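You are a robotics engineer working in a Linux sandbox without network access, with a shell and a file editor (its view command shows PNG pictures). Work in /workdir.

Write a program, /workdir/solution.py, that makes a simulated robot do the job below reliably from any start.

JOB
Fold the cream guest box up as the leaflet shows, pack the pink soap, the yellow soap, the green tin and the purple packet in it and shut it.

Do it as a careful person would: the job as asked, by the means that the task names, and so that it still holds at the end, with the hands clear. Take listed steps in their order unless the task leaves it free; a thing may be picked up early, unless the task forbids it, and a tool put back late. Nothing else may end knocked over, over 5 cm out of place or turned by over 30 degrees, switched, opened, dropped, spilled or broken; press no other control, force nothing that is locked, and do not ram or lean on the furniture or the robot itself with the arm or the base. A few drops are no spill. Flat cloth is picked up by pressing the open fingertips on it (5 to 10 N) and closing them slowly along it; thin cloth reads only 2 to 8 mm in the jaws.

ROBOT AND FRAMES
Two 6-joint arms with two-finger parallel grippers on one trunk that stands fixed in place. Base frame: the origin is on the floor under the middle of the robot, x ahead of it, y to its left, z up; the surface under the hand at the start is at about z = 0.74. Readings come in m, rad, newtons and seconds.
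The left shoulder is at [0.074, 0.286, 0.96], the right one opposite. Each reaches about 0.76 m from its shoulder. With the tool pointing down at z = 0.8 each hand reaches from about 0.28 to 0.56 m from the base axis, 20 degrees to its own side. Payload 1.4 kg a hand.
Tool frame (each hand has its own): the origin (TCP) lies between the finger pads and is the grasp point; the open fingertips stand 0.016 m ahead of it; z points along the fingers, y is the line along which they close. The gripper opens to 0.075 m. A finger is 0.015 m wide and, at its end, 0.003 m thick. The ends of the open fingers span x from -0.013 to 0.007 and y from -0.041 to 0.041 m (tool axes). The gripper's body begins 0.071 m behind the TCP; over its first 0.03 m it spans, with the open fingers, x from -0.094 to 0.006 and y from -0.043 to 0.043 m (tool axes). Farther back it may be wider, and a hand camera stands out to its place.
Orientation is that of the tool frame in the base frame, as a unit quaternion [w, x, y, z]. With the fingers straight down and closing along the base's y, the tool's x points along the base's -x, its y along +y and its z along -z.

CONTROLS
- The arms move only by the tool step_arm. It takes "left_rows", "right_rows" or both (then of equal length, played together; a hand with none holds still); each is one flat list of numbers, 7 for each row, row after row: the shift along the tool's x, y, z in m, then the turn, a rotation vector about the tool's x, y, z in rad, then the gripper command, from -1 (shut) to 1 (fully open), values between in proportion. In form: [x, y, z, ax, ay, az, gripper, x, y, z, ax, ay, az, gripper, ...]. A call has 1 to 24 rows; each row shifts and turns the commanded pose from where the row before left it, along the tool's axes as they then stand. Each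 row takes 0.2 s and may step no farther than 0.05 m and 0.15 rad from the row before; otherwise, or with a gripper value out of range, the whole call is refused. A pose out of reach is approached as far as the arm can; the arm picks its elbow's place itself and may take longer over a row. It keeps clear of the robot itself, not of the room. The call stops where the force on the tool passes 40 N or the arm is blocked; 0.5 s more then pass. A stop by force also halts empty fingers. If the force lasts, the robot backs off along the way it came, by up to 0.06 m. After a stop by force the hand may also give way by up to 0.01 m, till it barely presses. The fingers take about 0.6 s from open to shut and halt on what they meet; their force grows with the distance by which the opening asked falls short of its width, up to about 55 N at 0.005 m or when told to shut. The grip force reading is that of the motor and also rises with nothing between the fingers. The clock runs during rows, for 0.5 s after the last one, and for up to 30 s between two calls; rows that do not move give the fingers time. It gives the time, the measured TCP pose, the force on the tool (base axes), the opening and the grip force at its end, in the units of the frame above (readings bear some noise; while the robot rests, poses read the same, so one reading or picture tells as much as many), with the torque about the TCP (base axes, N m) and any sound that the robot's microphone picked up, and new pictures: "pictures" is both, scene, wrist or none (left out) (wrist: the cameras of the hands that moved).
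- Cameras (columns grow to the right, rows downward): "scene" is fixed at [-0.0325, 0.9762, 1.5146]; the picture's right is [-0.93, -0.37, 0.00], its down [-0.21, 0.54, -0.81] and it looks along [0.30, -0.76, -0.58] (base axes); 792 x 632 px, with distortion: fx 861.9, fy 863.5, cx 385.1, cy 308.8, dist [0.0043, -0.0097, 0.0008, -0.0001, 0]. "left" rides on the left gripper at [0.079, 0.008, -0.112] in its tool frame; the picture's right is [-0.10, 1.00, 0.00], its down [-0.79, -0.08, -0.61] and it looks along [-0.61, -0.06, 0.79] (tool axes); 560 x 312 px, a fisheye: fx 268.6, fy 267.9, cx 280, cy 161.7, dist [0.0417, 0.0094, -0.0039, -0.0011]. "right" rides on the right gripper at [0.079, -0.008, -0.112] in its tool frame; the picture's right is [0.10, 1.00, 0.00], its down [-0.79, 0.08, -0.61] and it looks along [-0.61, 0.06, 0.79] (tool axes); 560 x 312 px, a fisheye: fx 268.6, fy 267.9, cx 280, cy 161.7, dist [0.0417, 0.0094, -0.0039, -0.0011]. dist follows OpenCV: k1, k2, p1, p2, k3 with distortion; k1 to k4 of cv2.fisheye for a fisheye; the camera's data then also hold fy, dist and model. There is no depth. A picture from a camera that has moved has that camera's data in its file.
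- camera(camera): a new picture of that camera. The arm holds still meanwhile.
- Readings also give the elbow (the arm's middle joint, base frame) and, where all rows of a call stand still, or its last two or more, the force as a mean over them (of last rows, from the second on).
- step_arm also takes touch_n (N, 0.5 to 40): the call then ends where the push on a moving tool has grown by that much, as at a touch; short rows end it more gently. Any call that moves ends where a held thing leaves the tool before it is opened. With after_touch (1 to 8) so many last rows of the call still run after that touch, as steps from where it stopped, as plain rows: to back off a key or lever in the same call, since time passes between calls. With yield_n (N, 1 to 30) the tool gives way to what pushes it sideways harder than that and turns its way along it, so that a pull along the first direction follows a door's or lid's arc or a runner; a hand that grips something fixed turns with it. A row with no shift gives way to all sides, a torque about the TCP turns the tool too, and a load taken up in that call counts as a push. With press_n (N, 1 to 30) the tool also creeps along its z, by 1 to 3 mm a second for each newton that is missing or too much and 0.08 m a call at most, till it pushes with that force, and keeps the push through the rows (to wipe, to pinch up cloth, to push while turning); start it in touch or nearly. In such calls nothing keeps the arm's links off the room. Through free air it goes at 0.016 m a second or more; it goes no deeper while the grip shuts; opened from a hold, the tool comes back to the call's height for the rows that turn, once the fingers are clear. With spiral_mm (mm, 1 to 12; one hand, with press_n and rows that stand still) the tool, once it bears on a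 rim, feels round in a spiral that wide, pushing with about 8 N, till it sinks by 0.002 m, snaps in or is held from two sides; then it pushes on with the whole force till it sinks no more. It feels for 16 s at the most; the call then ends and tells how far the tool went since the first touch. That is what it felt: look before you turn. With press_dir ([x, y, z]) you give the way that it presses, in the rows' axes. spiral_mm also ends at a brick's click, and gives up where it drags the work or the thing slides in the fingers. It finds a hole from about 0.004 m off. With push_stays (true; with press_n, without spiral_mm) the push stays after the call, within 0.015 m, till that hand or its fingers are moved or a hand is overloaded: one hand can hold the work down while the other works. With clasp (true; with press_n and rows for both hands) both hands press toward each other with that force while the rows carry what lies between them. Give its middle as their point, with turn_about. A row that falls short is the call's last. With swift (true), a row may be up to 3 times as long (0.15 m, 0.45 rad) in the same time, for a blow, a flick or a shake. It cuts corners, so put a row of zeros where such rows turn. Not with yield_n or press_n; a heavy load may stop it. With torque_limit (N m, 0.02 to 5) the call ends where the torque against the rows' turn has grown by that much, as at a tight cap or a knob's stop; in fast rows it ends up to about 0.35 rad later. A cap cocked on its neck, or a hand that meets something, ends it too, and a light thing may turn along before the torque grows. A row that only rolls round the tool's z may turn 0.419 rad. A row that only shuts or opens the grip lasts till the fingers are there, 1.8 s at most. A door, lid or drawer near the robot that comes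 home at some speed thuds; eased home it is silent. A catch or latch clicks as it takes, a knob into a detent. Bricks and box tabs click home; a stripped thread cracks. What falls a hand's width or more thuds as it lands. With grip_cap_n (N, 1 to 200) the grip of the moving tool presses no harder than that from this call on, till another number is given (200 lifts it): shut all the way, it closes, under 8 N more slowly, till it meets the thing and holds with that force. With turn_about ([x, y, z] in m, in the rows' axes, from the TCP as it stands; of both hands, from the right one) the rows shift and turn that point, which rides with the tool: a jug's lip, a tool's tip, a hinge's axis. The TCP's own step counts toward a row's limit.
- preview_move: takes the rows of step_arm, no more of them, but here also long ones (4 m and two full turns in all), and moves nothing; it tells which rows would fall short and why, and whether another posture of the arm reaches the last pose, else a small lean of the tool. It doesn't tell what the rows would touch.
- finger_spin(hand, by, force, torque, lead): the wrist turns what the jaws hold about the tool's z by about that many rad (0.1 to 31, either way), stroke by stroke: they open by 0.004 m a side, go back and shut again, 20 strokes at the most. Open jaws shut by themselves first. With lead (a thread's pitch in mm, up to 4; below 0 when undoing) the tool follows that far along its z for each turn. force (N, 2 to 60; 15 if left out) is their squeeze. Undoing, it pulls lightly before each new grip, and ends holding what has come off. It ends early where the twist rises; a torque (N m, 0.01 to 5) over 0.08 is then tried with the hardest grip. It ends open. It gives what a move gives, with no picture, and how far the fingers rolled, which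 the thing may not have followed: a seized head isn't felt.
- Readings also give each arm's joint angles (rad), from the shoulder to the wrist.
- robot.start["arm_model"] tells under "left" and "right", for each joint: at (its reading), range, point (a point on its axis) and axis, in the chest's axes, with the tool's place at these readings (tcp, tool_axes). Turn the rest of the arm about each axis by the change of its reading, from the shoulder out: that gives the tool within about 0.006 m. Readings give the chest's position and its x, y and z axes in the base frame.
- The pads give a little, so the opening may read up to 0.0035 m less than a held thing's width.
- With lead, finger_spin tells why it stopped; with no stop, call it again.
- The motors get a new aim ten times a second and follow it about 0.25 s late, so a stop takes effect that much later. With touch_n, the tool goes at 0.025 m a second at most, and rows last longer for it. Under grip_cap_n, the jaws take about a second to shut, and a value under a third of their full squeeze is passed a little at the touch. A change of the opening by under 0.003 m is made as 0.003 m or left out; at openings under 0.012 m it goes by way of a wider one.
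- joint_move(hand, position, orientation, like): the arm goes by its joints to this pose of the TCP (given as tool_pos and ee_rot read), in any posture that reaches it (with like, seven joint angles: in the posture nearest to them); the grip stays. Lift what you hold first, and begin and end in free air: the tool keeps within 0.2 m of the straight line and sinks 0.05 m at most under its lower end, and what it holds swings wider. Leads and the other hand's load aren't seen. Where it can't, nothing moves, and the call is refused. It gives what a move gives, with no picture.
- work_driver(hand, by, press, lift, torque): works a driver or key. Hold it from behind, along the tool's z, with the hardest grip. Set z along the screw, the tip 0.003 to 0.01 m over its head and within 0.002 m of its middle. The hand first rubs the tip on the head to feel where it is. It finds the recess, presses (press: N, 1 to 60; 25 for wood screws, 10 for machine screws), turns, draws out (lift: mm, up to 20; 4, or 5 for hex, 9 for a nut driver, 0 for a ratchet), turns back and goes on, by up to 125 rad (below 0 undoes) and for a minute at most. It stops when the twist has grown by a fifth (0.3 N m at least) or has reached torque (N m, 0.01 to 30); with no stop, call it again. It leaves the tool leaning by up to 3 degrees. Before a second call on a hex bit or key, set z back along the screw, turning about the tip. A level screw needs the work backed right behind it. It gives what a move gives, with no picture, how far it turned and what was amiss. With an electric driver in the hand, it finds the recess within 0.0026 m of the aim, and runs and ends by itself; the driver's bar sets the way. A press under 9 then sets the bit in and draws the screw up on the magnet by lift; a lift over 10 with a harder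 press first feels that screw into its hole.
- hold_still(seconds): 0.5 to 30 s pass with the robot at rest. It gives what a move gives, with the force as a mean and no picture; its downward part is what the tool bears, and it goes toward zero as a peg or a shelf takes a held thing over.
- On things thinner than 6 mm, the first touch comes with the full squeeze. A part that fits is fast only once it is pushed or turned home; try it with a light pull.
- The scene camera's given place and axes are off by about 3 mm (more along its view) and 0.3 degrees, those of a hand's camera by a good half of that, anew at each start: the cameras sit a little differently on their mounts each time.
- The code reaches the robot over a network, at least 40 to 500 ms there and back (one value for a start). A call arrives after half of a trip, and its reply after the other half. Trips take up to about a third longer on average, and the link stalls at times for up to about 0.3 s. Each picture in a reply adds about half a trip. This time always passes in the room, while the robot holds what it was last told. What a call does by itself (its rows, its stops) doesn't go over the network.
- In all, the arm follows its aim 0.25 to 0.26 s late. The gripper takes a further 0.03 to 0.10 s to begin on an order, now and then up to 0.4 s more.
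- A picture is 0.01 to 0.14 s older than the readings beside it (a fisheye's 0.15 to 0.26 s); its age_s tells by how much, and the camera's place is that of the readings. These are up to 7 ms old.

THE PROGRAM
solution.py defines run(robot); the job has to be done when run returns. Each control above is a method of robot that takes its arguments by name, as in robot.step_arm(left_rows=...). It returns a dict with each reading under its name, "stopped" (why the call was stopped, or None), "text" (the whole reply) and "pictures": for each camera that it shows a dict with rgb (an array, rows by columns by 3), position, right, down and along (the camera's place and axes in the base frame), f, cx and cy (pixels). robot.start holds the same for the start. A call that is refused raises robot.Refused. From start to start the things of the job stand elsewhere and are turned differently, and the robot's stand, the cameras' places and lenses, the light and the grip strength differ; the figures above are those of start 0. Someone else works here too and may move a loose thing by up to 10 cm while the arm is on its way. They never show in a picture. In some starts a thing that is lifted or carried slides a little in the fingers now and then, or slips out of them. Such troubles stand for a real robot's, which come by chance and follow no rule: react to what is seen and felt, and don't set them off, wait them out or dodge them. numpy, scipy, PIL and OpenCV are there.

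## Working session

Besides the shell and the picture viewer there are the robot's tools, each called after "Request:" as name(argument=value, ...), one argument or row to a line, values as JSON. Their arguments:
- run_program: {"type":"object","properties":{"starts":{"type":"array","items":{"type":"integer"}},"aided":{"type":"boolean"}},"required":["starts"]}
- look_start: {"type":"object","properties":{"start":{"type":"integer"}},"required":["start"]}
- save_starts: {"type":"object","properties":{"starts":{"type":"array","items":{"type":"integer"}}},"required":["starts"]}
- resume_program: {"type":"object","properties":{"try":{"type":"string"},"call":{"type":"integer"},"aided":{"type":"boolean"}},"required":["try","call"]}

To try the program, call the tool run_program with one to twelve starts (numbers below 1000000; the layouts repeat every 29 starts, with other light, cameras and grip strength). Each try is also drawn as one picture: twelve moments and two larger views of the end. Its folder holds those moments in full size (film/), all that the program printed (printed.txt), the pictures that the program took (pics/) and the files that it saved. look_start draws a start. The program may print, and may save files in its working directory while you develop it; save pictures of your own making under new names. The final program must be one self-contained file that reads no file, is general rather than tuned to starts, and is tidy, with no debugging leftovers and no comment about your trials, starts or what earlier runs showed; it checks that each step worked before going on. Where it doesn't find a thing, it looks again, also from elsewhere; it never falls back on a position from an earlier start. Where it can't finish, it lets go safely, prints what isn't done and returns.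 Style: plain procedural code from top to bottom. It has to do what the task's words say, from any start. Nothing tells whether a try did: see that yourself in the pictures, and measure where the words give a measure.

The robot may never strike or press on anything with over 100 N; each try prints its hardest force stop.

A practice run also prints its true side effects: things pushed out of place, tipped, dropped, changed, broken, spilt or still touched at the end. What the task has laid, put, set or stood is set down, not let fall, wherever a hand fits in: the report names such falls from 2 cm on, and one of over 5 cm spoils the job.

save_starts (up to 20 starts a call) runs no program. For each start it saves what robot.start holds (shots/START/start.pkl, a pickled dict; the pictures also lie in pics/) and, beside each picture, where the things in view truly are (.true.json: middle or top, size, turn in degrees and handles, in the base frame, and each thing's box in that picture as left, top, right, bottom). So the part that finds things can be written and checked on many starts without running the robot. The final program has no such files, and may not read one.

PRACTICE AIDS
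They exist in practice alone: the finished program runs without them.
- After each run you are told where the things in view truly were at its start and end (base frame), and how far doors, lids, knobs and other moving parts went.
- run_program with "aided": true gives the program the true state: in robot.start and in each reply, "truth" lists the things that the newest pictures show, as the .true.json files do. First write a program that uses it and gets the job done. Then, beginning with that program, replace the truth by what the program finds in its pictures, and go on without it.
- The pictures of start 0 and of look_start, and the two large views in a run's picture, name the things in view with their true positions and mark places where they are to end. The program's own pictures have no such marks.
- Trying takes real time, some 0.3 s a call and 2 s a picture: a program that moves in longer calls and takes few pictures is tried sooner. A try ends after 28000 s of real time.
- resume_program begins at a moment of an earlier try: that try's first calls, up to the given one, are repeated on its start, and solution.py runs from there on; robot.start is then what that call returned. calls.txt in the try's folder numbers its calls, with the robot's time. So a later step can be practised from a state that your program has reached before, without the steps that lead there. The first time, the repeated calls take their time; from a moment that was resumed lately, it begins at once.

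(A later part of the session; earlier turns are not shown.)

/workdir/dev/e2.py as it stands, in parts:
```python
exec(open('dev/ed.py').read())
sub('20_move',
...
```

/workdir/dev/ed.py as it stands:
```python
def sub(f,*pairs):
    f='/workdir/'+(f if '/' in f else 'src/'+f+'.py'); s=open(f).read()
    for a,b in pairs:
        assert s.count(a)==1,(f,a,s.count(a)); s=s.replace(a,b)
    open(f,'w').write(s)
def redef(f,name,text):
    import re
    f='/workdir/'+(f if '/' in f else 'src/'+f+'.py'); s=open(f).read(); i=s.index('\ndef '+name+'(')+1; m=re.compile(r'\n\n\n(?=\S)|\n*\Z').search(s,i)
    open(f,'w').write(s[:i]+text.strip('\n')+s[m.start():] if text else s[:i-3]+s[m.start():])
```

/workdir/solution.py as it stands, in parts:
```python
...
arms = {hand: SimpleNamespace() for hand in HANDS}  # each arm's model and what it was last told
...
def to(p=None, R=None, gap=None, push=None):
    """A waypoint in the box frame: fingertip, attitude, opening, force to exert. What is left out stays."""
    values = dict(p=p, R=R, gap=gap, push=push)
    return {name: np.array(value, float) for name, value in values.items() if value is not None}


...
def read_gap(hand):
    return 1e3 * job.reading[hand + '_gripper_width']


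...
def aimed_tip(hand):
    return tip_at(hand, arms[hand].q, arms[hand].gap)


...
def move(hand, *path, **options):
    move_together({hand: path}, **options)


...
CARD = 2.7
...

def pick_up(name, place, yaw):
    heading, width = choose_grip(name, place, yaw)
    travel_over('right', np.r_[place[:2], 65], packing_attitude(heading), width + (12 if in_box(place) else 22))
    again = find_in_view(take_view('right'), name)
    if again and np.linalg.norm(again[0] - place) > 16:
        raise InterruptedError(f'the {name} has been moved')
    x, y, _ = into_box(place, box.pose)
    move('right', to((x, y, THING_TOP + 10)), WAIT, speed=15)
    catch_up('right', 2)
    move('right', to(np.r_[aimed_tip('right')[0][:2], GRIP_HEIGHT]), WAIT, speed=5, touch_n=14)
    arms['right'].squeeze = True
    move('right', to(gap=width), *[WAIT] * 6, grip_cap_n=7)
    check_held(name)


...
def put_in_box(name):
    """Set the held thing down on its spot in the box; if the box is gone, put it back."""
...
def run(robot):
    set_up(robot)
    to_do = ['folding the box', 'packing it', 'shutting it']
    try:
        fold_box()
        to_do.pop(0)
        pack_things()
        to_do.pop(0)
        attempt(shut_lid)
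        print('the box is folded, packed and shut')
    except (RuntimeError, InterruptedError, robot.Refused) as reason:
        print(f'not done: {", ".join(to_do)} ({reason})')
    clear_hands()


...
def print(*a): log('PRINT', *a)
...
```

View /workdir/v/leaf.png

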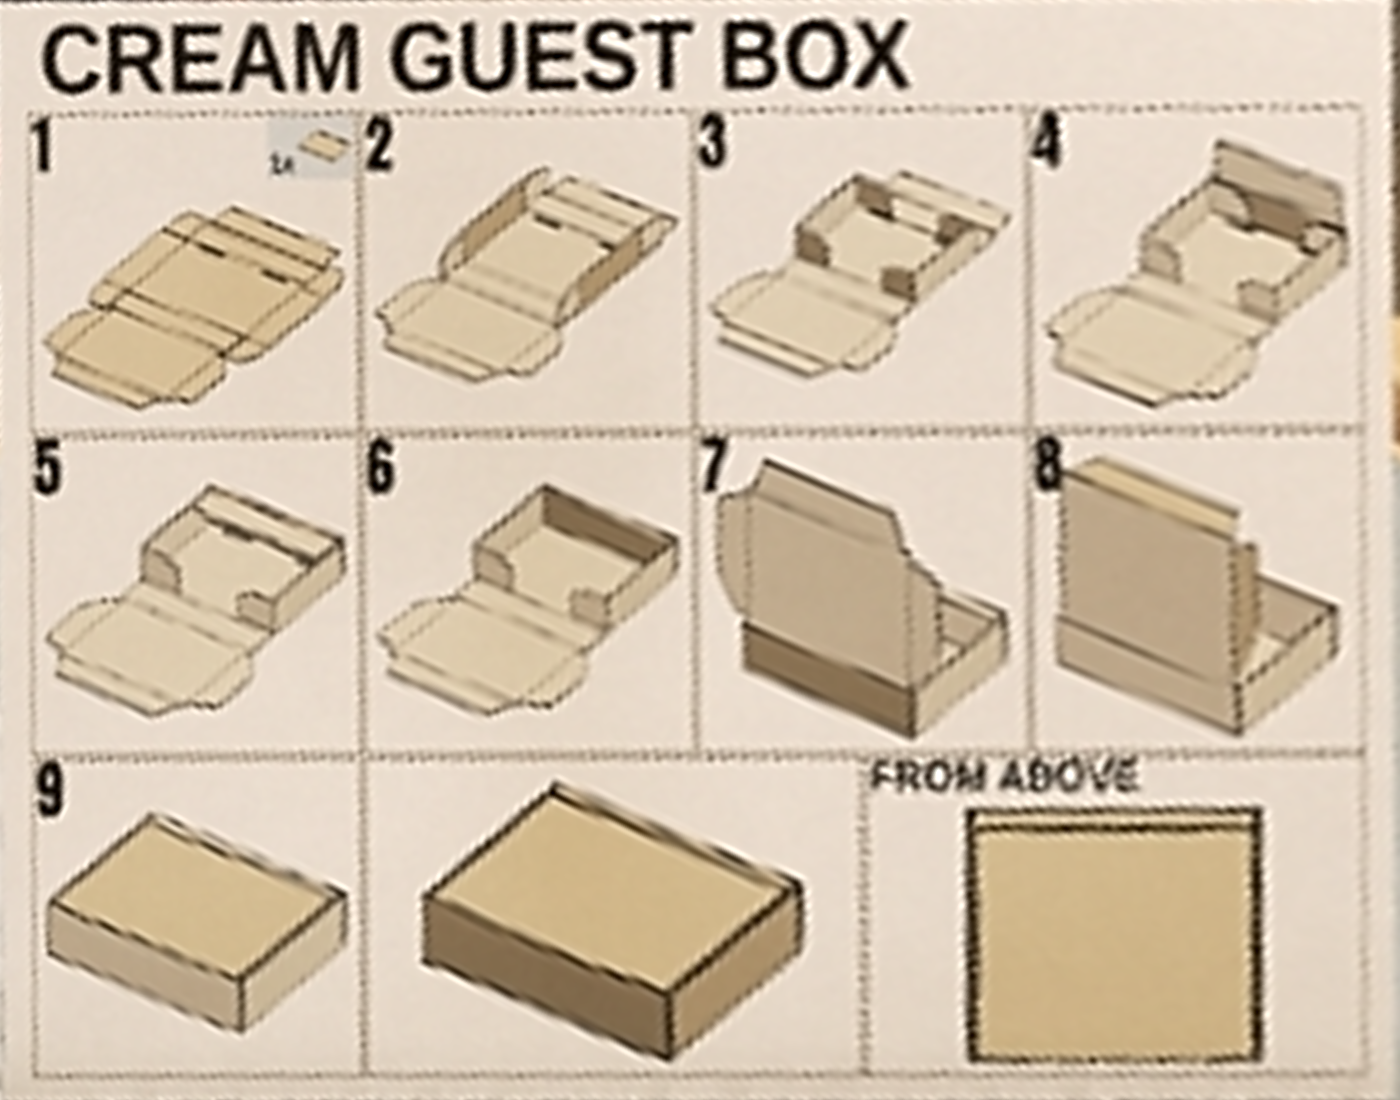

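```bash
cd /workdir && export OMP_NUM_THREADS=1 OPENBLAS_NUM_THREADS=1 && python3 - <<'E'
exec(open('dev/ed.py').read())
sub('80_pack', ("""    pick_up(name, place, yaw)
    put_in_box(name)
""", """    pick_up(name, place, yaw)
    try:
        put_in_box(name)
    except InterruptedError:
        if arms['right'].squeeze and read_gap('right') > 16:    # it is still held: lower it before it is let go
            move('right', to(np.r_[aimed_tip('right')[0][:2], CARD + 4]), speed=5, touch_n=14)
        raise
"""))
sub('90_run', ("except (RuntimeError, InterruptedError, robot.Refused) as reason:", "except (RuntimeError, InterruptedError, ValueError, robot.Refused) as reason:"))
E
cat > dev/lint.py <<'E'
import ast, builtins, re, sys
s = open('/workdir/solution.py').read(); t = ast.parse(s)
print('lines', s.count('\n'), 'long', [i + 1 for i, l in enumerate(s.split('\n')) if len(l) > 120 or l != l.rstrip()])
top = set()
for n in t.body:
    if isinstance(n, ast.FunctionDef): top.add(n.name)
    elif isinstance(n, (ast.Import, ast.ImportFrom)): top |= {a.asname or a.name for a in n.names}
    elif isinstance(n, ast.Assign): top |= {x.id for g in n.targets for x in ast.walk(g) if isinstance(x, ast.Name)}
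loads = {x.id for x in ast.walk(t) if isinstance(x, ast.Name) and isinstance(x.ctx, ast.Load)}
print('unused', top - loads - {'run'})
for n in t.body:
    if isinstance(n, ast.FunctionDef):
        own = {x.id for x in ast.walk(n) if isinstance(x, ast.Name) and isinstance(x.ctx, ast.Store)} | {x.arg for x in ast.walk(n) if isinstance(x, ast.arg)} | {x.name for x in ast.walk(n) if isinstance(x, (ast.FunctionDef, ast.ExceptHandler)) and x is not n and x.name}
        used = {x.id for x in ast.walk(n) if isinstance(x, ast.Name) and isinstance(x.ctx, ast.Load)}
        if used - own - top - set(dir(builtins)): print('undefined', n.name, used - own - top - set(dir(builtins)))
        if own - used - {'_'}: print('unused local', n.name, own - used - {'_'})
print('suspect', re.findall(r'truth|pickle|open\(|runs/|trial|debug', s))
E
cat src/*.py > solution.py && python3 dev/lint.py
```

```text
lines 2271 long []
unused set()
suspect []
```

Request:
run_program(
  starts=[203,204,205,206,207,208,209,210,211,212,213,214],
)

```text
start 203: the program ran to its end; ended at 1252 s after 716 calls; force stops 0; side effects: none; picture: runs/079_start203/film.png
truly, at the start (base frame, m): cream guest box middle [0.377, 0.099, 0.741], turned -10.0 degrees; pink soap middle [0.31, -0.202, 0.756], turned -114.0 degrees; cream guest box inside top [0.377, 0.101, 0.743], turned -10.0 degrees; yellow soap middle [0.277, -0.279, 0.756], turned -114.0 degrees; green tin middle [0.38, -0.232, 0.755], turned -114.0 degrees; purple packet middle [0.346, -0.309, 0.756], turned -114.0 degrees; cream guest box left front ear middle [0.257, 0.032, 0.741], turned to -0.0 degrees (shut 90.0, open 0.0); cherry wood tray middle [0.328, -0.256, 0.746], turned -114.0 degrees; cream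 guest box left side middle [0.272, 0.118, 0.741], turned to 0.0 degrees (shut 90.0, open 0.0); cream guest box front wall middle [0.362, 0.014, 0.741], turned to -0.0 degrees (shut 90.0, open 0.0); cream guest box wall top middle [0.358, -0.008, 0.741], turned to -0.0 degrees (shut 90.0, open 0.0); cream guest box inner wall middle [0.354, -0.03, 0.741], turned to 0.0 degrees (shut 90.0, open 0.0); cream guest box left back ear middle [0.287, 0.202, 0.741], turned to 0.0 degrees (shut 90.0, open 0.0); cream guest box back wall middle [0.392, 0.184, 0.741], turned to -0.0 degrees (shut 90.0, open 0.0); cream guest box right front ear middle [0.466, -0.005, 0.741], turned to -0.0 degrees (shut 90.0, open 0.0); cream guest box right side middle [0.481, 0.081, 0.741], turned to 0.0 degrees (shut 90.0, open 0.0)
truly, at the end (base frame, m): cream guest box middle [0.374, 0.083, 0.741], turned -3.0 degrees; cream guest box inside top [0.375, 0.085, 0.743], turned -3.0 degrees; cherry wood tray middle [0.328, -0.256, 0.746], turned -114.0 degrees; cream guest box wall top middle [0.371, 0.02, 0.781], turned to 88.8 degrees (shut 90.0, open 0.0); cream guest box left front ear middle [0.309, 0.023, 0.761], turned to 89.5 degrees (shut 90.0, open 0.0); cream guest box front wall middle [0.371, 0.016, 0.761], turned to 89.2 degrees (shut 90.0, open 0.0); cream guest box back wall middle [0.378, 0.151, 0.761], turned to 87.0 degrees (shut 90.0, open 0.0); cream guest box inner wall middle [0.372, 0.024, 0.761], turned to 90.1 degrees (shut 90.0, open 0.0); cream guest box left lid wing middle [0.294, 0.093, 0.763], turned to 93.8 degrees (shut 90.0, open 0.0); cream guest box lid middle [0.375, 0.09, 0.777], turned to 96.1 degrees (shut 90.0, open 0.0); cream guest box left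 side middle [0.288, 0.088, 0.761], turned to 89.7 degrees (shut 90.0, open 0.0); cream guest box right side middle [0.461, 0.079, 0.761], turned to 89.7 degrees (shut 90.0, open 0.0); cream guest box right lid wing middle [0.457, 0.084, 0.763], turned to 90.1 degrees (shut 90.0, open 0.0)
truly, parts that move: cream guest box left front ear turns from 90 (shut) to 0 (open) degrees: -0 at the start, -14.3 to 146.7 on the way, 89.5 at the end; cream guest box left side turns from 90 (shut) to 0 (open) degrees: 0 at the start, 0 to 142.9 on the way, 89.7 at the end; cream guest box front wall turns from 90 (shut) to 0 (open) degrees: -0 at the start, -1.6 to 90.3 on the way, 89.2 at the end; cream guest box wall top turns from 90 (shut) to 0 (open) degrees: -0 at the start, -0.4 to 98.2 on the way, 88.8 at the end; cream guest box inner wall turns from 90 (shut) to 0 (open) degrees: 0 at the start, -2.2 to 110.2 on the way, 90.1 at the end; cream guest box left back ear turns from 90 (shut) to 0 (open) degrees: 0 at the start, -14.6 to 146.4 on the way, 89.3 at the end; cream guest box back wall turns from 90 (shut) to 0 (open) degrees: -0 at the start, -0.2 to 90.7 on the way, 87 at the end; cream guest box right front ear turns from 90 (shut) to 0 (open) degrees: -0 at the start, -26.1 to 146.5 on the way, 89.5 at the end
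the box is folded, packed and shut

start 204: the program ran to its end; ended at 1247 s after 728 calls; force stops 0; side effects: none; picture: runs/079_start204/film.png
truly, at the start (base frame, m): cream guest box middle [0.446, 0.125, 0.741], turned 13.0 degrees; pink soap middle [0.408, -0.189, 0.756], turned -116.0 degrees; cream guest box inside top [0.446, 0.127, 0.743], turned 13.0 degrees; yellow soap middle [0.37, -0.264, 0.756], turned -116.0 degrees; green tin middle [0.476, -0.223, 0.755], turned -116.0 degrees; purple packet middle [0.438, -0.298, 0.756], turned -116.0 degrees; cream guest box left side middle [0.343, 0.101, 0.741], turned to 0.0 degrees (shut 90.0, open 0.0); cherry wood tray middle [0.423, -0.243, 0.746], turned -116.0 degrees; cream guest box left front ear middle [0.363, 0.016, 0.741], turned to -0.0 degrees (shut 90.0, open 0.0); cream guest box left back ear middle [0.324, 0.185, 0.741], turned to 0.0 degrees (shut 90.0, open 0.0); cream guest box front wall middle [0.465, 0.041, 0.741], turned to -0.0 degrees (shut 90.0, open 0.0); cream guest box back wall middle [0.426, 0.209, 0.741], turned to -0.0 degrees (shut 90.0, open 0.0); cream guest box wall top middle [0.471, 0.019, 0.741], turned to -0.0 degrees (shut 90.0, open 0.0); cream guest box left lid wing middle [0.314, 0.269, 0.741], turned to 0.0 degrees (shut 90.0, open 0.0); cream guest box inner wall middle [0.476, -0.003, 0.741], turned to 0.0 degrees (shut 90.0, open 0.0); cream guest box lid middle [0.408, 0.288, 0.741], turned to 0.0 degrees (shut 90.0, open 0.0)
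truly, at the end (base frame, m): cream guest box middle [0.367, 0.092, 0.741], turned -1.0 degrees; cream guest box inside top [0.367, 0.093, 0.743], turned -1.0 degrees; cherry wood tray middle [0.423, -0.243, 0.746], turned -116.0 degrees; cream guest box left back ear middle [0.304, 0.157, 0.761], turned to 89.3 degrees (shut 90.0, open 0.0); cream guest box wall top middle [0.366, 0.028, 0.781], turned to 87.0 degrees (shut 90.0, open 0.0); cream guest box back wall middle [0.369, 0.159, 0.761], turned to 87.0 degrees (shut 90.0, open 0.0); cream guest box left front ear middle [0.303, 0.03, 0.761], turned to 89.5 degrees (shut 90.0, open 0.0); cream guest box front wall middle [0.366, 0.025, 0.761], turned to 89.2 degrees (shut 90.0, open 0.0); cream guest box inner wall middle [0.366, 0.032, 0.762], turned to 91.9 degrees (shut 90.0, open 0.0); cream guest box left lid wing middle [0.286, 0.099, 0.763], turned to 92.9 degrees (shut 90.0, open 0.0); cream guest box lid middle [0.367, 0.099, 0.777], turned to 96.1 degrees (shut 90.0, open 0.0); cream guest box left side middle [0.281, 0.094, 0.761], turned to 89.7 degrees (shut 90.0, open 0.0); cream guest box right side middle [0.454, 0.09, 0.761], turned to 89.7 degrees (shut 90.0, open 0.0)
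truly, parts that move: cream guest box left side turns from 90 (shut) to 0 (open) degrees: 0 at the start, 0 to 144 on the way, 89.7 at the end; cream guest box left front ear turns from 90 (shut) to 0 (open) degrees: -0 at the start, -17.6 to 147.2 on the way, 89.5 at the end; cream guest box left back ear turns from 90 (shut) to 0 (open) degrees: 0 at the start, -18 to 146.4 on the way, 89.3 at the end; cream guest box front wall turns from 90 (shut) to 0 (open) degrees: -0 at the start, -1.6 to 90.1 on the way, 89.2 at the end; cream guest box back wall turns from 90 (shut) to 0 (open) degrees: -0 at the start, -0.2 to 90.7 on the way, 87 at the end; cream guest box wall top turns from 90 (shut) to 0 (open) degrees: -0 at the start, -0.4 to 98.2 on the way, 87 at the end; cream guest box left lid wing turns from 90 (shut) to 0 (open) degrees: 0 at the start, 0 to 158.9 on the way, 92.9 at the end; cream guest box inner wall turns from 90 (shut) to 0 (open) degrees: 0 at the start, -0.5 to 110.2 on the way, 91.9 at the end
pack_thing is begun again: the yellow soap was not found
pack_thing is begun again: the yellow soap was not found
the box is folded, packed and shut

start 205: the program ran to its end; ended at 1272 s after 757 calls; force stops 0; side effects: none; picture: runs/079_start205/film.png
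truly, at the start (base frame, m): cream guest box middle [0.524, 0.194, 0.741], turned -13.0 degrees; pink soap middle [0.401, -0.181, 0.756], turned -3.0 degrees; cream guest box inside top [0.525, 0.195, 0.743], turned -13.0 degrees; yellow soap middle [0.485, -0.185, 0.756], turned -3.0 degrees; green tin middle [0.404, -0.106, 0.755], turned -3.0 degrees; purple packet middle [0.488, -0.109, 0.756], turned -3.0 degrees; cherry wood tray middle [0.444, -0.145, 0.746], turned -3.0 degrees; cream guest box left front ear middle [0.402, 0.131, 0.741], turned to -0.0 degrees (shut 90.0, open 0.0); cream guest box left side middle [0.421, 0.217, 0.741], turned to 0.0 degrees (shut 90.0, open 0.0); cream guest box wall top middle [0.501, 0.087, 0.741], turned to -0.0 degrees (shut 90.0, open 0.0); cream guest box inner wall middle [0.496, 0.065, 0.741], turned to 0.0 degrees (shut 90.0, open 0.0); cream guest box front wall middle [0.506, 0.109, 0.741], turned to -0.0 degrees (shut 90.0, open 0.0); cream guest box left back ear middle [0.44, 0.3, 0.741], turned to 0.0 degrees (shut 90.0, open 0.0); cream guest box back wall middle [0.543, 0.278, 0.741], turned to -0.0 degrees (shut 90.0, open 0.0); cream guest box left lid wing middle [0.467, 0.38, 0.741], turned to 0.0 degrees (shut 90.0, open 0.0); cream guest box right front ear middle [0.609, 0.085, 0.741], turned to -0.0 degrees (shut 90.0, open 0.0)
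truly, at the end (base frame, m): cream guest box middle [0.389, 0.083, 0.741], turned 1.0 degrees; cream guest box inside top [0.389, 0.085, 0.743], turned 1.0 degrees; cherry wood tray middle [0.444, -0.145, 0.746], turned -3.0 degrees; cream guest box left front ear middle [0.327, 0.019, 0.761], turned to 89.5 degrees (shut 90.0, open 0.0); cream guest box wall top middle [0.39, 0.02, 0.781], turned to 83.9 degrees (shut 90.0, open 0.0); cream guest box front wall middle [0.39, 0.016, 0.761], turned to 89.2 degrees (shut 90.0, open 0.0); cream guest box inner wall middle [0.39, 0.024, 0.762], turned to 95.0 degrees (shut 90.0, open 0.0); cream guest box back wall middle [0.388, 0.151, 0.761], turned to 87.0 degrees (shut 90.0, open 0.0); cream guest box left side middle [0.302, 0.082, 0.761], turned to 89.7 degrees (shut 90.0, open 0.0); cream guest box left lid wing middle [0.308, 0.088, 0.763], turned to 92.2 degrees (shut 90.0, open 0.0); cream guest box lid middle [0.389, 0.09, 0.777], turned to 96.1 degrees (shut 90.0, open 0.0); muddy handkerchief middle [0.147, -0.582, 0.761], its own corners [[0.267, -0.502, 0.761], [0.074, -0.462, 0.761], [0.033, -0.657, 0.761], [0.226, -0.697, 0.761]], 100% lying open; cream guest box right side middle [0.476, 0.084, 0.761], turned to 89.7 degrees (shut 90.0, open 0.0)
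truly, parts that move: cream guest box left front ear turns from 90 (shut) to 0 (open) degrees: -0 at the start, -15 to 147 on the way, 89.5 at the end; cream guest box left side turns from 90 (shut) to 0 (open) degrees: 0 at the start, 0 to 143.3 on the way, 89.7 at the end; cream guest box wall top turns from 90 (shut) to 0 (open) degrees: -0 at the start, -0.1 to 97.5 on the way, 83.9 at the end; cream guest box inner wall turns from 90 (shut) to 0 (open) degrees: 0 at the start, -2.5 to 110 on the way, 95 at the end; cream guest box front wall turns from 90 (shut) to 0 (open) degrees: -0 at the start, -2 to 90 on the way, 89.2 at the end; cream guest box left back ear turns from 90 (shut) to 0 (open) degrees: 0 at the start, -16.2 to 146.7 on the way, 89.6 at the end; cream guest box back wall turns from 90 (shut) to 0 (open) degrees: -0 at the start, -0.2 to 90.7 on the way, 87 at the end; cream guest box left lid wing turns from 90 (shut) to 0 (open) degrees: 0 at the start, 0 to 164.2 on the way, 92.2 at the end
turn_up was stopped: the right side is not between the fingers
pack was stopped: the pink soap is not between the fingers
the box is folded, packed and shut

start 206: the program ran to its end; ended at 1349 s after 830 calls; force stops 2, the hardest at 40 N; side effects: none; picture: runs/079_start206/film.png
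truly, at the start (base frame, m): cream guest box middle [0.477, 0.217, 0.741], turned 34.0 degrees; pink soap middle [0.35, -0.181, 0.756], turned -13.0 degrees; cream guest box inside top [0.476, 0.218, 0.743], turned 34.0 degrees; yellow soap middle [0.432, -0.199, 0.756], turned -13.0 degrees; green tin middle [0.366, -0.107, 0.755], turned -13.0 degrees; purple packet middle [0.448, -0.125, 0.756], turned -13.0 degrees; cherry wood tray middle [0.399, -0.153, 0.746], turned -13.0 degrees; cream guest box left side middle [0.39, 0.157, 0.741], turned to 0.0 degrees (shut 90.0, open 0.0); cream guest box left back ear middle [0.342, 0.228, 0.741], turned to 0.0 degrees (shut 90.0, open 0.0); cream guest box left front ear middle [0.439, 0.085, 0.741], turned to -0.0 degrees (shut 90.0, open 0.0); cream guest box left lid wing middle [0.302, 0.303, 0.741], turned to 0.0 degrees (shut 90.0, open 0.0); cream guest box back wall middle [0.429, 0.288, 0.741], turned to -0.0 degrees (shut 90.0, open 0.0); cream guest box front wall middle [0.526, 0.146, 0.741], turned to -0.0 degrees (shut 90.0, open 0.0); cream guest box wall top middle [0.539, 0.127, 0.741], turned to -0.0 degrees (shut 90.0, open 0.0); cream guest box inner wall middle [0.551, 0.108, 0.741], turned to 0.0 degrees (shut 90.0, open 0.0); cream guest box lid middle [0.383, 0.355, 0.741], turned to -0.0 degrees (shut 90.0, open 0.0)
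truly, at the end (base frame, m): cream guest box middle [0.375, 0.072, 0.741], turned -3.0 degrees; cream guest box inside top [0.375, 0.074, 0.743], turned -3.0 degrees; cherry wood tray middle [0.399, -0.153, 0.746], turned -13.0 degrees; cream guest box wall top middle [0.371, 0.008, 0.781], turned to 88.9 degrees (shut 90.0, open 0.0); cream guest box left front ear middle [0.309, 0.012, 0.761], turned to 89.5 degrees (shut 90.0, open 0.0); cream guest box front wall middle [0.371, 0.005, 0.761], turned to 89.2 degrees (shut 90.0, open 0.0); cream guest box inner wall middle [0.371, 0.012, 0.761], turned to 90.1 degrees (shut 90.0, open 0.0); cream guest box lid flap middle [0.371, 0.017, 0.759], turned to 83.3 degrees (shut 90.0, open 0.0); cream guest box left back ear middle [0.315, 0.139, 0.761], turned to 89.3 degrees (shut 90.0, open 0.0); cream guest box back wall middle [0.379, 0.139, 0.761], turned to 87.0 degrees (shut 90.0, open 0.0); cream guest box left side middle [0.288, 0.077, 0.761], turned to 89.7 degrees (shut 90.0, open 0.0); cream guest box lid middle [0.375, 0.079, 0.777], turned to 96.0 degrees (shut 90.0, open 0.0); cream guest box left lid wing middle [0.296, 0.082, 0.763], turned to 99.1 degrees (shut 90.0, open 0.0); muddy handkerchief middle [0.147, -0.582, 0.761], its own corners [[0.267, -0.502, 0.761], [0.074, -0.462, 0.761], [0.033, -0.657, 0.761], [0.226, -0.697, 0.761]], 100% lying open; cream guest box right side middle [0.461, 0.067, 0.761], turned to 89.7 degrees (shut 90.0, open 0.0); damp guest towel middle [0.502, -0.622, 0.775], its own corners [[0.593, -0.591, 0.763], [0.494, -0.536, 0.763], [0.344, -0.714, 0.763], [0.599, -0.728, 0.764]], 49% lying open
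truly, parts that move: cream guest box left side turns from 90 (shut) to 0 (open) degrees: 0 at the start, 0 to 146.1 on the way, 89.7 at the end; cream guest box left back ear turns from 90 (shut) to 0 (open) degrees: 0 at the start, -23.6 to 146.3 on the way, 89.3 at the end; cream guest box left front ear turns from 90 (shut) to 0 (open) degrees: -0 at the start, -23.1 to 146.7 on the way, 89.5 at the end; cream guest box left lid wing turns from 90 (shut) to 0 (open) degrees: 0 at the start, 0 to 166.9 on the way, 99.1 at the end; cream guest box back wall turns from 90 (shut) to 0 (open) degrees: -0 at the start, -0.2 to 90.7 on the way, 87 at the end; cream guest box front wall turns from 90 (shut) to 0 (open) degrees: -0 at the start, -1.5 to 90.7 on the way, 89.2 at the end; cream guest box wall top turns from 90 (shut) to 0 (open) degrees: -0 at the start, -0.2 to 98.5 on the way, 88.9 at the end; cream guest box inner wall turns from 90 (shut) to 0 (open) degrees: 0 at the start, -4.6 to 104.4 on the way, 90.1 at the end
turn_up was stopped: the left side is not between the fingers
overbend was stopped: stopped in row 2 (left hand): the force on the tool passed its limit at 40 N (the readings are from after the stop)
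turn_up was stopped: the right side is not between the fingers
turn_up was stopped: stopped in row 3 (right hand): the force on the tool passed its limit at 40 N (the readings are from after the stop)
the box is folded, packed and shut

start 207: the program ran to its end; ended at 1460 s after 724 calls; force stops 0; side effects: none; picture: runs/079_start207/film.png
truly, at the start (base frame, m): cream guest box middle [0.478, 0.199, 0.741], turned -18.0 degrees; pink soap middle [0.398, -0.18, 0.756], turned 12.0 degrees; cream guest box inside top [0.479, 0.201, 0.743], turned -18.0 degrees; yellow soap middle [0.48, -0.163, 0.756], turned 12.0 degrees; green tin middle [0.383, -0.105, 0.755], turned 12.0 degrees; purple packet middle [0.465, -0.088, 0.756], turned 12.0 degrees; cream guest box left side middle [0.377, 0.232, 0.741], turned to 0.0 degrees (shut 90.0, open 0.0); cream guest box left front ear middle [0.351, 0.148, 0.741], turned to -0.0 degrees (shut 90.0, open 0.0); cream guest box left back ear middle [0.404, 0.313, 0.741], turned to 0.0 degrees (shut 90.0, open 0.0); cream guest box front wall middle [0.452, 0.117, 0.741], turned to -0.0 degrees (shut 90.0, open 0.0); cream guest box wall top middle [0.445, 0.095, 0.741], turned to -0.0 degrees (shut 90.0, open 0.0); cream guest box inner wall middle [0.438, 0.074, 0.741], turned to 0.0 degrees (shut 90.0, open 0.0); cream guest box back wall middle [0.505, 0.281, 0.741], turned to -0.0 degrees (shut 90.0, open 0.0); damp guest towel middle [0.502, -0.621, 0.775], its own corners [[0.594, -0.591, 0.763], [0.494, -0.536, 0.763], [0.344, -0.714, 0.763], [0.599, -0.728, 0.764]], 49% lying open; muddy handkerchief middle [0.148, -0.582, 0.761], its own corners [[0.267, -0.502, 0.761], [0.074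, -0.462, 0.761], [0.033, -0.657, 0.761], [0.226, -0.696, 0.761]], 100% lying open; cream guest box left lid wing middle [0.439, 0.39, 0.741], turned to 0.0 degrees (shut 90.0, open 0.0)
truly, at the end (base frame, m): cream guest box middle [0.379, 0.092, 0.741], turned -4.0 degrees; cream guest box inside top [0.38, 0.094, 0.743], turned -4.0 degrees; cherry wood tray middle [0.432, -0.134, 0.746], turned 12.0 degrees; cream guest box wall top middle [0.375, 0.029, 0.781], turned to 84.2 degrees (shut 90.0, open 0.0); cream guest box left front ear middle [0.313, 0.033, 0.761], turned to 89.5 degrees (shut 90.0, open 0.0); cream guest box front wall middle [0.375, 0.026, 0.761], turned to 89.3 degrees (shut 90.0, open 0.0); cream guest box back wall middle [0.384, 0.16, 0.761], turned to 87.0 degrees (shut 90.0, open 0.0); cream guest box inner wall middle [0.376, 0.033, 0.762], turned to 94.9 degrees (shut 90.0, open 0.0); cream guest box left lid wing middle [0.299, 0.103, 0.763], turned to 96.0 degrees (shut 90.0, open 0.0); cream guest box left side middle [0.293, 0.098, 0.761], turned to 89.7 degrees (shut 90.0, open 0.0); cream guest box lid middle [0.38, 0.099, 0.777], turned to 96.0 degrees (shut 90.0, open 0.0); muddy handkerchief middle [0.148, -0.582, 0.761], its own corners [[0.267, -0.502, 0.761], [0.074, -0.462, 0.761], [0.033, -0.657, 0.761], [0.226, -0.696, 0.761]], 100% lying open; cream guest box right side middle [0.466, 0.087, 0.761], turned to 89.7 degrees (shut 90.0, open 0.0); damp guest towel middle [0.502, -0.621, 0.775], its own corners [[0.594, -0.591, 0.763], [0.494, -0.536, 0.763], [0.344, -0.714, 0.763], [0.599, -0.728, 0.764]], 49% lying open
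truly, parts that move: cream guest box left side turns from 90 (shut) to 0 (open) degrees: 0 at the start, 0 to 144.7 on the way, 89.7 at the end; cream guest box left front ear turns from 90 (shut) to 0 (open) degrees: -0 at the start, -19.2 to 147.1 on the way, 89.5 at the end; cream guest box left back ear turns from 90 (shut) to 0 (open) degrees: 0 at the start, -19.7 to 146.5 on the way, 89.6 at the end; cream guest box front wall turns from 90 (shut) to 0 (open) degrees: -0 at the start, -1.5 to 90.8 on the way, 89.3 at the end; cream guest box wall top turns from 90 (shut) to 0 (open) degrees: -0 at the start, -0.1 to 98.6 on the way, 84.2 at the end; cream guest box inner wall turns from 90 (shut) to 0 (open) degrees: 0 at the start, -4.5 to 110.6 on the way, 94.9 at the end; cream guest box back wall turns from 90 (shut) to 0 (open) degrees: -0 at the start, -0.2 to 90.7 on the way, 87 at the end; cream guest box left lid wing turns from 90 (shut) to 0 (open) degrees: 0 at the start, 0 to 163.6 on the way, 96 at the end
pack was stopped: the pink soap has been moved
the box is folded, packed and shut

start 208: the program ran to its end; ended at 1379 s after 725 calls; force stops 1, the hardest at 40 N; side effects: none; picture: runs/079_start208/film.png
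truly, at the start (base frame, m): cream guest box middle [0.485, 0.198, 0.741], turned -7.0 degrees; pink soap middle [0.438, -0.264, 0.756], turned 48.0 degrees; cream guest box inside top [0.485, 0.199, 0.743], turned -7.0 degrees; yellow soap middle [0.494, -0.202, 0.756], turned 48.0 degrees; green tin middle [0.381, -0.213, 0.755], turned 48.0 degrees; purple packet middle [0.438, -0.151, 0.756], turned 48.0 degrees; cherry wood tray middle [0.438, -0.208, 0.746], turned 48.0 degrees; cream guest box left front ear middle [0.368, 0.124, 0.741], turned to -0.0 degrees (shut 90.0, open 0.0); cream guest box left side middle [0.379, 0.211, 0.741], turned to 0.0 degrees (shut 90.0, open 0.0); cream guest box inner wall middle [0.468, 0.067, 0.741], turned to 0.0 degrees (shut 90.0, open 0.0); cream guest box wall top middle [0.471, 0.089, 0.741], turned to -0.0 degrees (shut 90.0, open 0.0); cream guest box front wall middle [0.474, 0.112, 0.741], turned to -0.0 degrees (shut 90.0, open 0.0); cream guest box left back ear middle [0.39, 0.296, 0.741], turned to 0.0 degrees (shut 90.0, open 0.0); cream guest box right front ear middle [0.579, 0.098, 0.741], turned to -0.0 degrees (shut 90.0, open 0.0); cream guest box back wall middle [0.495, 0.283, 0.741], turned to -0.0 degrees (shut 90.0, open 0.0); cream guest box right side middle [0.59, 0.184, 0.741], turned to 0.0 degrees (shut 90.0, open 0.0)
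truly, at the end (base frame, m): cream guest box middle [0.378, 0.083, 0.741], turned -1.0 degrees; cream guest box inside top [0.378, 0.085, 0.743], turned -1.0 degrees; cherry wood tray middle [0.438, -0.208, 0.746], turned 48.0 degrees; cream guest box wall top middle [0.378, 0.02, 0.781], turned to 83.2 degrees (shut 90.0, open 0.0); cream guest box left front ear middle [0.315, 0.02, 0.761], turned to 89.5 degrees (shut 90.0, open 0.0); cream guest box front wall middle [0.378, 0.016, 0.761], turned to 89.3 degrees (shut 90.0, open 0.0); cream guest box back wall middle [0.379, 0.151, 0.761], turned to 87.0 degrees (shut 90.0, open 0.0); cream guest box inner wall middle [0.378, 0.024, 0.762], turned to 95.8 degrees (shut 90.0, open 0.0); cream guest box left lid wing middle [0.296, 0.089, 0.763], turned to 88.7 degrees (shut 90.0, open 0.0); cream guest box lid middle [0.378, 0.09, 0.777], turned to 96.0 degrees (shut 90.0, open 0.0); cream guest box left side middle [0.292, 0.084, 0.761], turned to 89.7 degrees (shut 90.0, open 0.0); muddy handkerchief middle [0.147, -0.582, 0.761], its own corners [[0.267, -0.502, 0.761], [0.074, -0.462, 0.761], [0.033, -0.657, 0.761], [0.226, -0.697, 0.761]], 100% lying open; cream guest box right side middle [0.465, 0.082, 0.761], turned to 89.7 degrees (shut 90.0, open 0.0); damp guest towel middle [0.502, -0.622, 0.775], its own corners [[0.593, -0.591, 0.763], [0.494, -0.536, 0.763], [0.344, -0.714, 0.763], [0.599, -0.728, 0.764]], 49% lying open
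truly, parts that move: cream guest box left front ear turns from 90 (shut) to 0 (open) degrees: -0 at the start, -8.3 to 146.9 on the way, 89.5 at the end; cream guest box left side turns from 90 (shut) to 0 (open) degrees: 0 at the start, 0 to 140.1 on the way, 89.7 at the end; cream guest box inner wall turns from 90 (shut) to 0 (open) degrees: 0 at the start, -5.2 to 110 on the way, 95.8 at the end; cream guest box wall top turns from 90 (shut) to 0 (open) degrees: -0 at the start, -0.2 to 98.1 on the way, 83.2 at the end; cream guest box front wall turns from 90 (shut) to 0 (open) degrees: -0 at the start, -2.3 to 90 on the way, 89.3 at the end; cream guest box left back ear turns from 90 (shut) to 0 (open) degrees: 0 at the start, -8.6 to 146.2 on the way, 89.7 at the end; cream guest box right front ear turns from 90 (shut) to 0 (open) degrees: -0 at the start, -20.3 to 146.1 on the way, 89.5 at the end; cream guest box back wall turns from 90 (shut) to 0 (open) degrees: -0 at the start, -0.3 to 90.7 on the way, 87 at the end
lock_front was stopped: stopped in row 2 (right hand): the force on the tool passed its limit at 40 N (the readings are from after the stop)
pack was stopped: the green tin has been moved
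the box is folded, packed and shut

start 209: the program ran to its end; ended at 1281 s after 812 calls; force stops 0; side effects: none; picture: runs/079_start209/film.png
truly, at the start (base frame, m): cream guest box middle [0.41, 0.105, 0.741], turned 7.0 degrees; pink soap middle [0.299, -0.165, 0.756], turned -81.0 degrees; cream guest box inside top [0.409, 0.107, 0.743], turned 7.0 degrees; yellow soap middle [0.313, -0.248, 0.756], turned -81.0 degrees; green tin middle [0.374, -0.153, 0.755], turned -81.0 degrees; purple packet middle [0.388, -0.236, 0.756], turned -81.0 degrees; cherry wood tray middle [0.343, -0.2, 0.746], turned -81.0 degrees; cream guest box left side middle [0.304, 0.093, 0.741], turned to 0.0 degrees (shut 90.0, open 0.0); cream guest box left front ear middle [0.315, 0.006, 0.741], turned to -0.0 degrees (shut 90.0, open 0.0); cream guest box left back ear middle [0.294, 0.178, 0.741], turned to 0.0 degrees (shut 90.0, open 0.0); cream guest box front wall middle [0.42, 0.02, 0.741], turned to -0.0 degrees (shut 90.0, open 0.0); cream guest box wall top middle [0.422, -0.003, 0.741], turned to -0.0 degrees (shut 90.0, open 0.0); cream guest box back wall middle [0.399, 0.191, 0.741], turned to -0.0 degrees (shut 90.0, open 0.0); cream guest box inner wall middle [0.425, -0.025, 0.741], turned to 0.0 degrees (shut 90.0, open 0.0); cream guest box left lid wing middle [0.294, 0.262, 0.741], turned to 0.0 degrees (shut 90.0, open 0.0); cream guest box right side middle [0.515, 0.118, 0.741], turned to 0.0 degrees (shut 90.0, open 0.0)
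truly, at the end (base frame, m): cream guest box middle [0.376, 0.082, 0.741], turned -1.0 degrees; cream guest box inside top [0.376, 0.084, 0.743], turned -1.0 degrees; cherry wood tray middle [0.343, -0.2, 0.746], turned -81.0 degrees; cream guest box wall top middle [0.375, 0.018, 0.781], turned to 84.2 degrees (shut 90.0, open 0.0); cream guest box left front ear middle [0.313, 0.02, 0.761], turned to 89.5 degrees (shut 90.0, open 0.0); cream guest box back wall middle [0.377, 0.15, 0.761], turned to 87.0 degrees (shut 90.0, open 0.0); cream guest box front wall middle [0.375, 0.015, 0.761], turned to 89.2 degrees (shut 90.0, open 0.0); cream guest box inner wall middle [0.375, 0.022, 0.762], turned to 94.7 degrees (shut 90.0, open 0.0); cream guest box left lid wing middle [0.295, 0.089, 0.763], turned to 90.7 degrees (shut 90.0, open 0.0); cream guest box lid middle [0.376, 0.089, 0.777], turned to 96.1 degrees (shut 90.0, open 0.0); cream guest box left side middle [0.29, 0.083, 0.761], turned to 89.7 degrees (shut 90.0, open 0.0); cream guest box right side middle [0.463, 0.081, 0.761], turned to 89.7 degrees (shut 90.0, open 0.0); damp guest towel middle [0.402, -0.672, 0.775], its own corners [[0.493, -0.641, 0.763], [0.394, -0.586, 0.763], [0.244, -0.764, 0.763], [0.499, -0.778, 0.764]], 49% lying open
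truly, parts that move: cream guest box left side turns from 90 (shut) to 0 (open) degrees: 0 at the start, 0 to 142.9 on the way, 89.7 at the end; cream guest box left front ear turns from 90 (shut) to 0 (open) degrees: -0 at the start, -14.3 to 147 on the way, 89.5 at the end; cream guest box left back ear turns from 90 (shut) to 0 (open) degrees: 0 at the start, -14.6 to 146.6 on the way, 89.5 at the end; cream guest box front wall turns from 90 (shut) to 0 (open) degrees: -0 at the start, -1.2 to 89.9 on the way, 89.2 at the end; cream guest box wall top turns from 90 (shut) to 0 (open) degrees: -0 at the start, -0.1 to 97.6 on the way, 84.2 at the end; cream guest box back wall turns from 90 (shut) to 0 (open) degrees: -0 at the start, -0.2 to 90.7 on the way, 87 at the end; cream guest box inner wall turns from 90 (shut) to 0 (open) degrees: 0 at the start, -4.6 to 109.5 on the way, 94.7 at the end; cream guest box left lid wing turns from 90 (shut) to 0 (open) degrees: 0 at the start, 0 to 165.4 on the way, 90.7 at the end
turn_up was stopped: the left side is not between the fingers
turn_up was stopped: the right side is not between the fingers
the box is folded, packed and shut

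start 210: the program ran to its end; ended at 1523 s after 786 calls; force stops 0; side effects: none; picture: runs/079_start210/film.png
truly, at the start (base frame, m): cream guest box middle [0.403, 0.089, 0.741], turned 25.0 degrees; pink soap middle [0.398, -0.178, 0.756], turned -123.0 degrees; cream guest box inside top [0.403, 0.091, 0.743], turned 25.0 degrees; yellow soap middle [0.352, -0.249, 0.756], turned -123.0 degrees; green tin middle [0.462, -0.219, 0.755], turned -123.0 degrees; purple packet middle [0.416, -0.29, 0.756], turned -123.0 degrees; cream guest box left side middle [0.307, 0.045, 0.741], turned to 0.0 degrees (shut 90.0, open 0.0); cream guest box left front ear middle [0.344, -0.034, 0.741], turned to -0.0 degrees (shut 90.0, open 0.0); cream guest box left back ear middle [0.272, 0.123, 0.741], turned to 0.0 degrees (shut 90.0, open 0.0); cream guest box front wall middle [0.439, 0.011, 0.741], turned to -0.0 degrees (shut 90.0, open 0.0); cream guest box back wall middle [0.368, 0.168, 0.741], turned to -0.0 degrees (shut 90.0, open 0.0); cream guest box wall top middle [0.449, -0.01, 0.741], turned to -0.0 degrees (shut 90.0, open 0.0); cream guest box left lid wing middle [0.245, 0.203, 0.741], turned to 0.0 degrees (shut 90.0, open 0.0); cream guest box inner wall middle [0.458, -0.03, 0.741], turned to 0.0 degrees (shut 90.0, open 0.0); cream guest box lid middle [0.334, 0.241, 0.741], turned to 0.0 degrees (shut 90.0, open 0.0); cream guest box right side middle [0.5, 0.133, 0.741], turned to 0.0 degrees (shut 90.0, open 0.0)
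truly, at the end (base frame, m): cream guest box middle [0.374, 0.093, 0.741], turned 1.0 degrees; cream guest box inside top [0.374, 0.095, 0.743], turned 1.0 degrees; cherry wood tray middle [0.407, -0.234, 0.746], turned -123.0 degrees; cream guest box wall top middle [0.375, 0.03, 0.781], turned to 87.3 degrees (shut 90.0, open 0.0); cream guest box left front ear middle [0.313, 0.028, 0.761], turned to 89.5 degrees (shut 90.0, open 0.0); cream guest box back wall middle [0.372, 0.161, 0.761], turned to 87.0 degrees (shut 90.0, open 0.0); cream guest box front wall middle [0.375, 0.026, 0.761], turned to 89.2 degrees (shut 90.0, open 0.0); cream guest box inner wall middle [0.375, 0.033, 0.762], turned to 91.7 degrees (shut 90.0, open 0.0); cream guest box lid flap middle [0.375, 0.038, 0.759], turned to 83.3 degrees (shut 90.0, open 0.0); cream guest box lid middle [0.374, 0.1, 0.777], turned to 96.0 degrees (shut 90.0, open 0.0); cream guest box left lid wing middle [0.292, 0.097, 0.763], turned to 93.0 degrees (shut 90.0, open 0.0); cream guest box left side middle [0.287, 0.091, 0.761], turned to 89.7 degrees (shut 90.0, open 0.0); cream guest box right side middle [0.46, 0.095, 0.761], turned to 89.7 degrees (shut 90.0, open 0.0)
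truly, parts that move: cream guest box left side turns from 90 (shut) to 0 (open) degrees: 0 at the start, 0 to 139.5 on the way, 89.7 at the end; cream guest box left front ear turns from 90 (shut) to 0 (open) degrees: -0 at the start, -7 to 146.6 on the way, 89.5 at the end; cream guest box left back ear turns from 90 (shut) to 0 (open) degrees: 0 at the start, -7.3 to 146.4 on the way, 89.5 at the end; cream guest box front wall turns from 90 (shut) to 0 (open) degrees: -0 at the start, -1.7 to 90.8 on the way, 89.2 at the end; cream guest box back wall turns from 90 (shut) to 0 (open) degrees: -0 at the start, -0.3 to 90.7 on the way, 87 at the end; cream guest box wall top turns from 90 (shut) to 0 (open) degrees: -0 at the start, -0.1 to 98.8 on the way, 87.3 at the end; cream guest box left lid wing turns from 90 (shut) to 0 (open) degrees: 0 at the start, 0 to 161.2 on the way, 93 at the end; cream guest box inner wall turns from 90 (shut) to 0 (open) degrees: 0 at the start, -3.1 to 109.6 on the way, 91.7 at the end
turn_up was stopped: the left side is not between the fingers
turn_up was stopped: the right side is not between the fingers
the box is folded, packed and shut

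start 211: the program ran to its end; ended at 1274 s after 798 calls; force stops 0; side effects: none; picture: runs/079_start211/film.png
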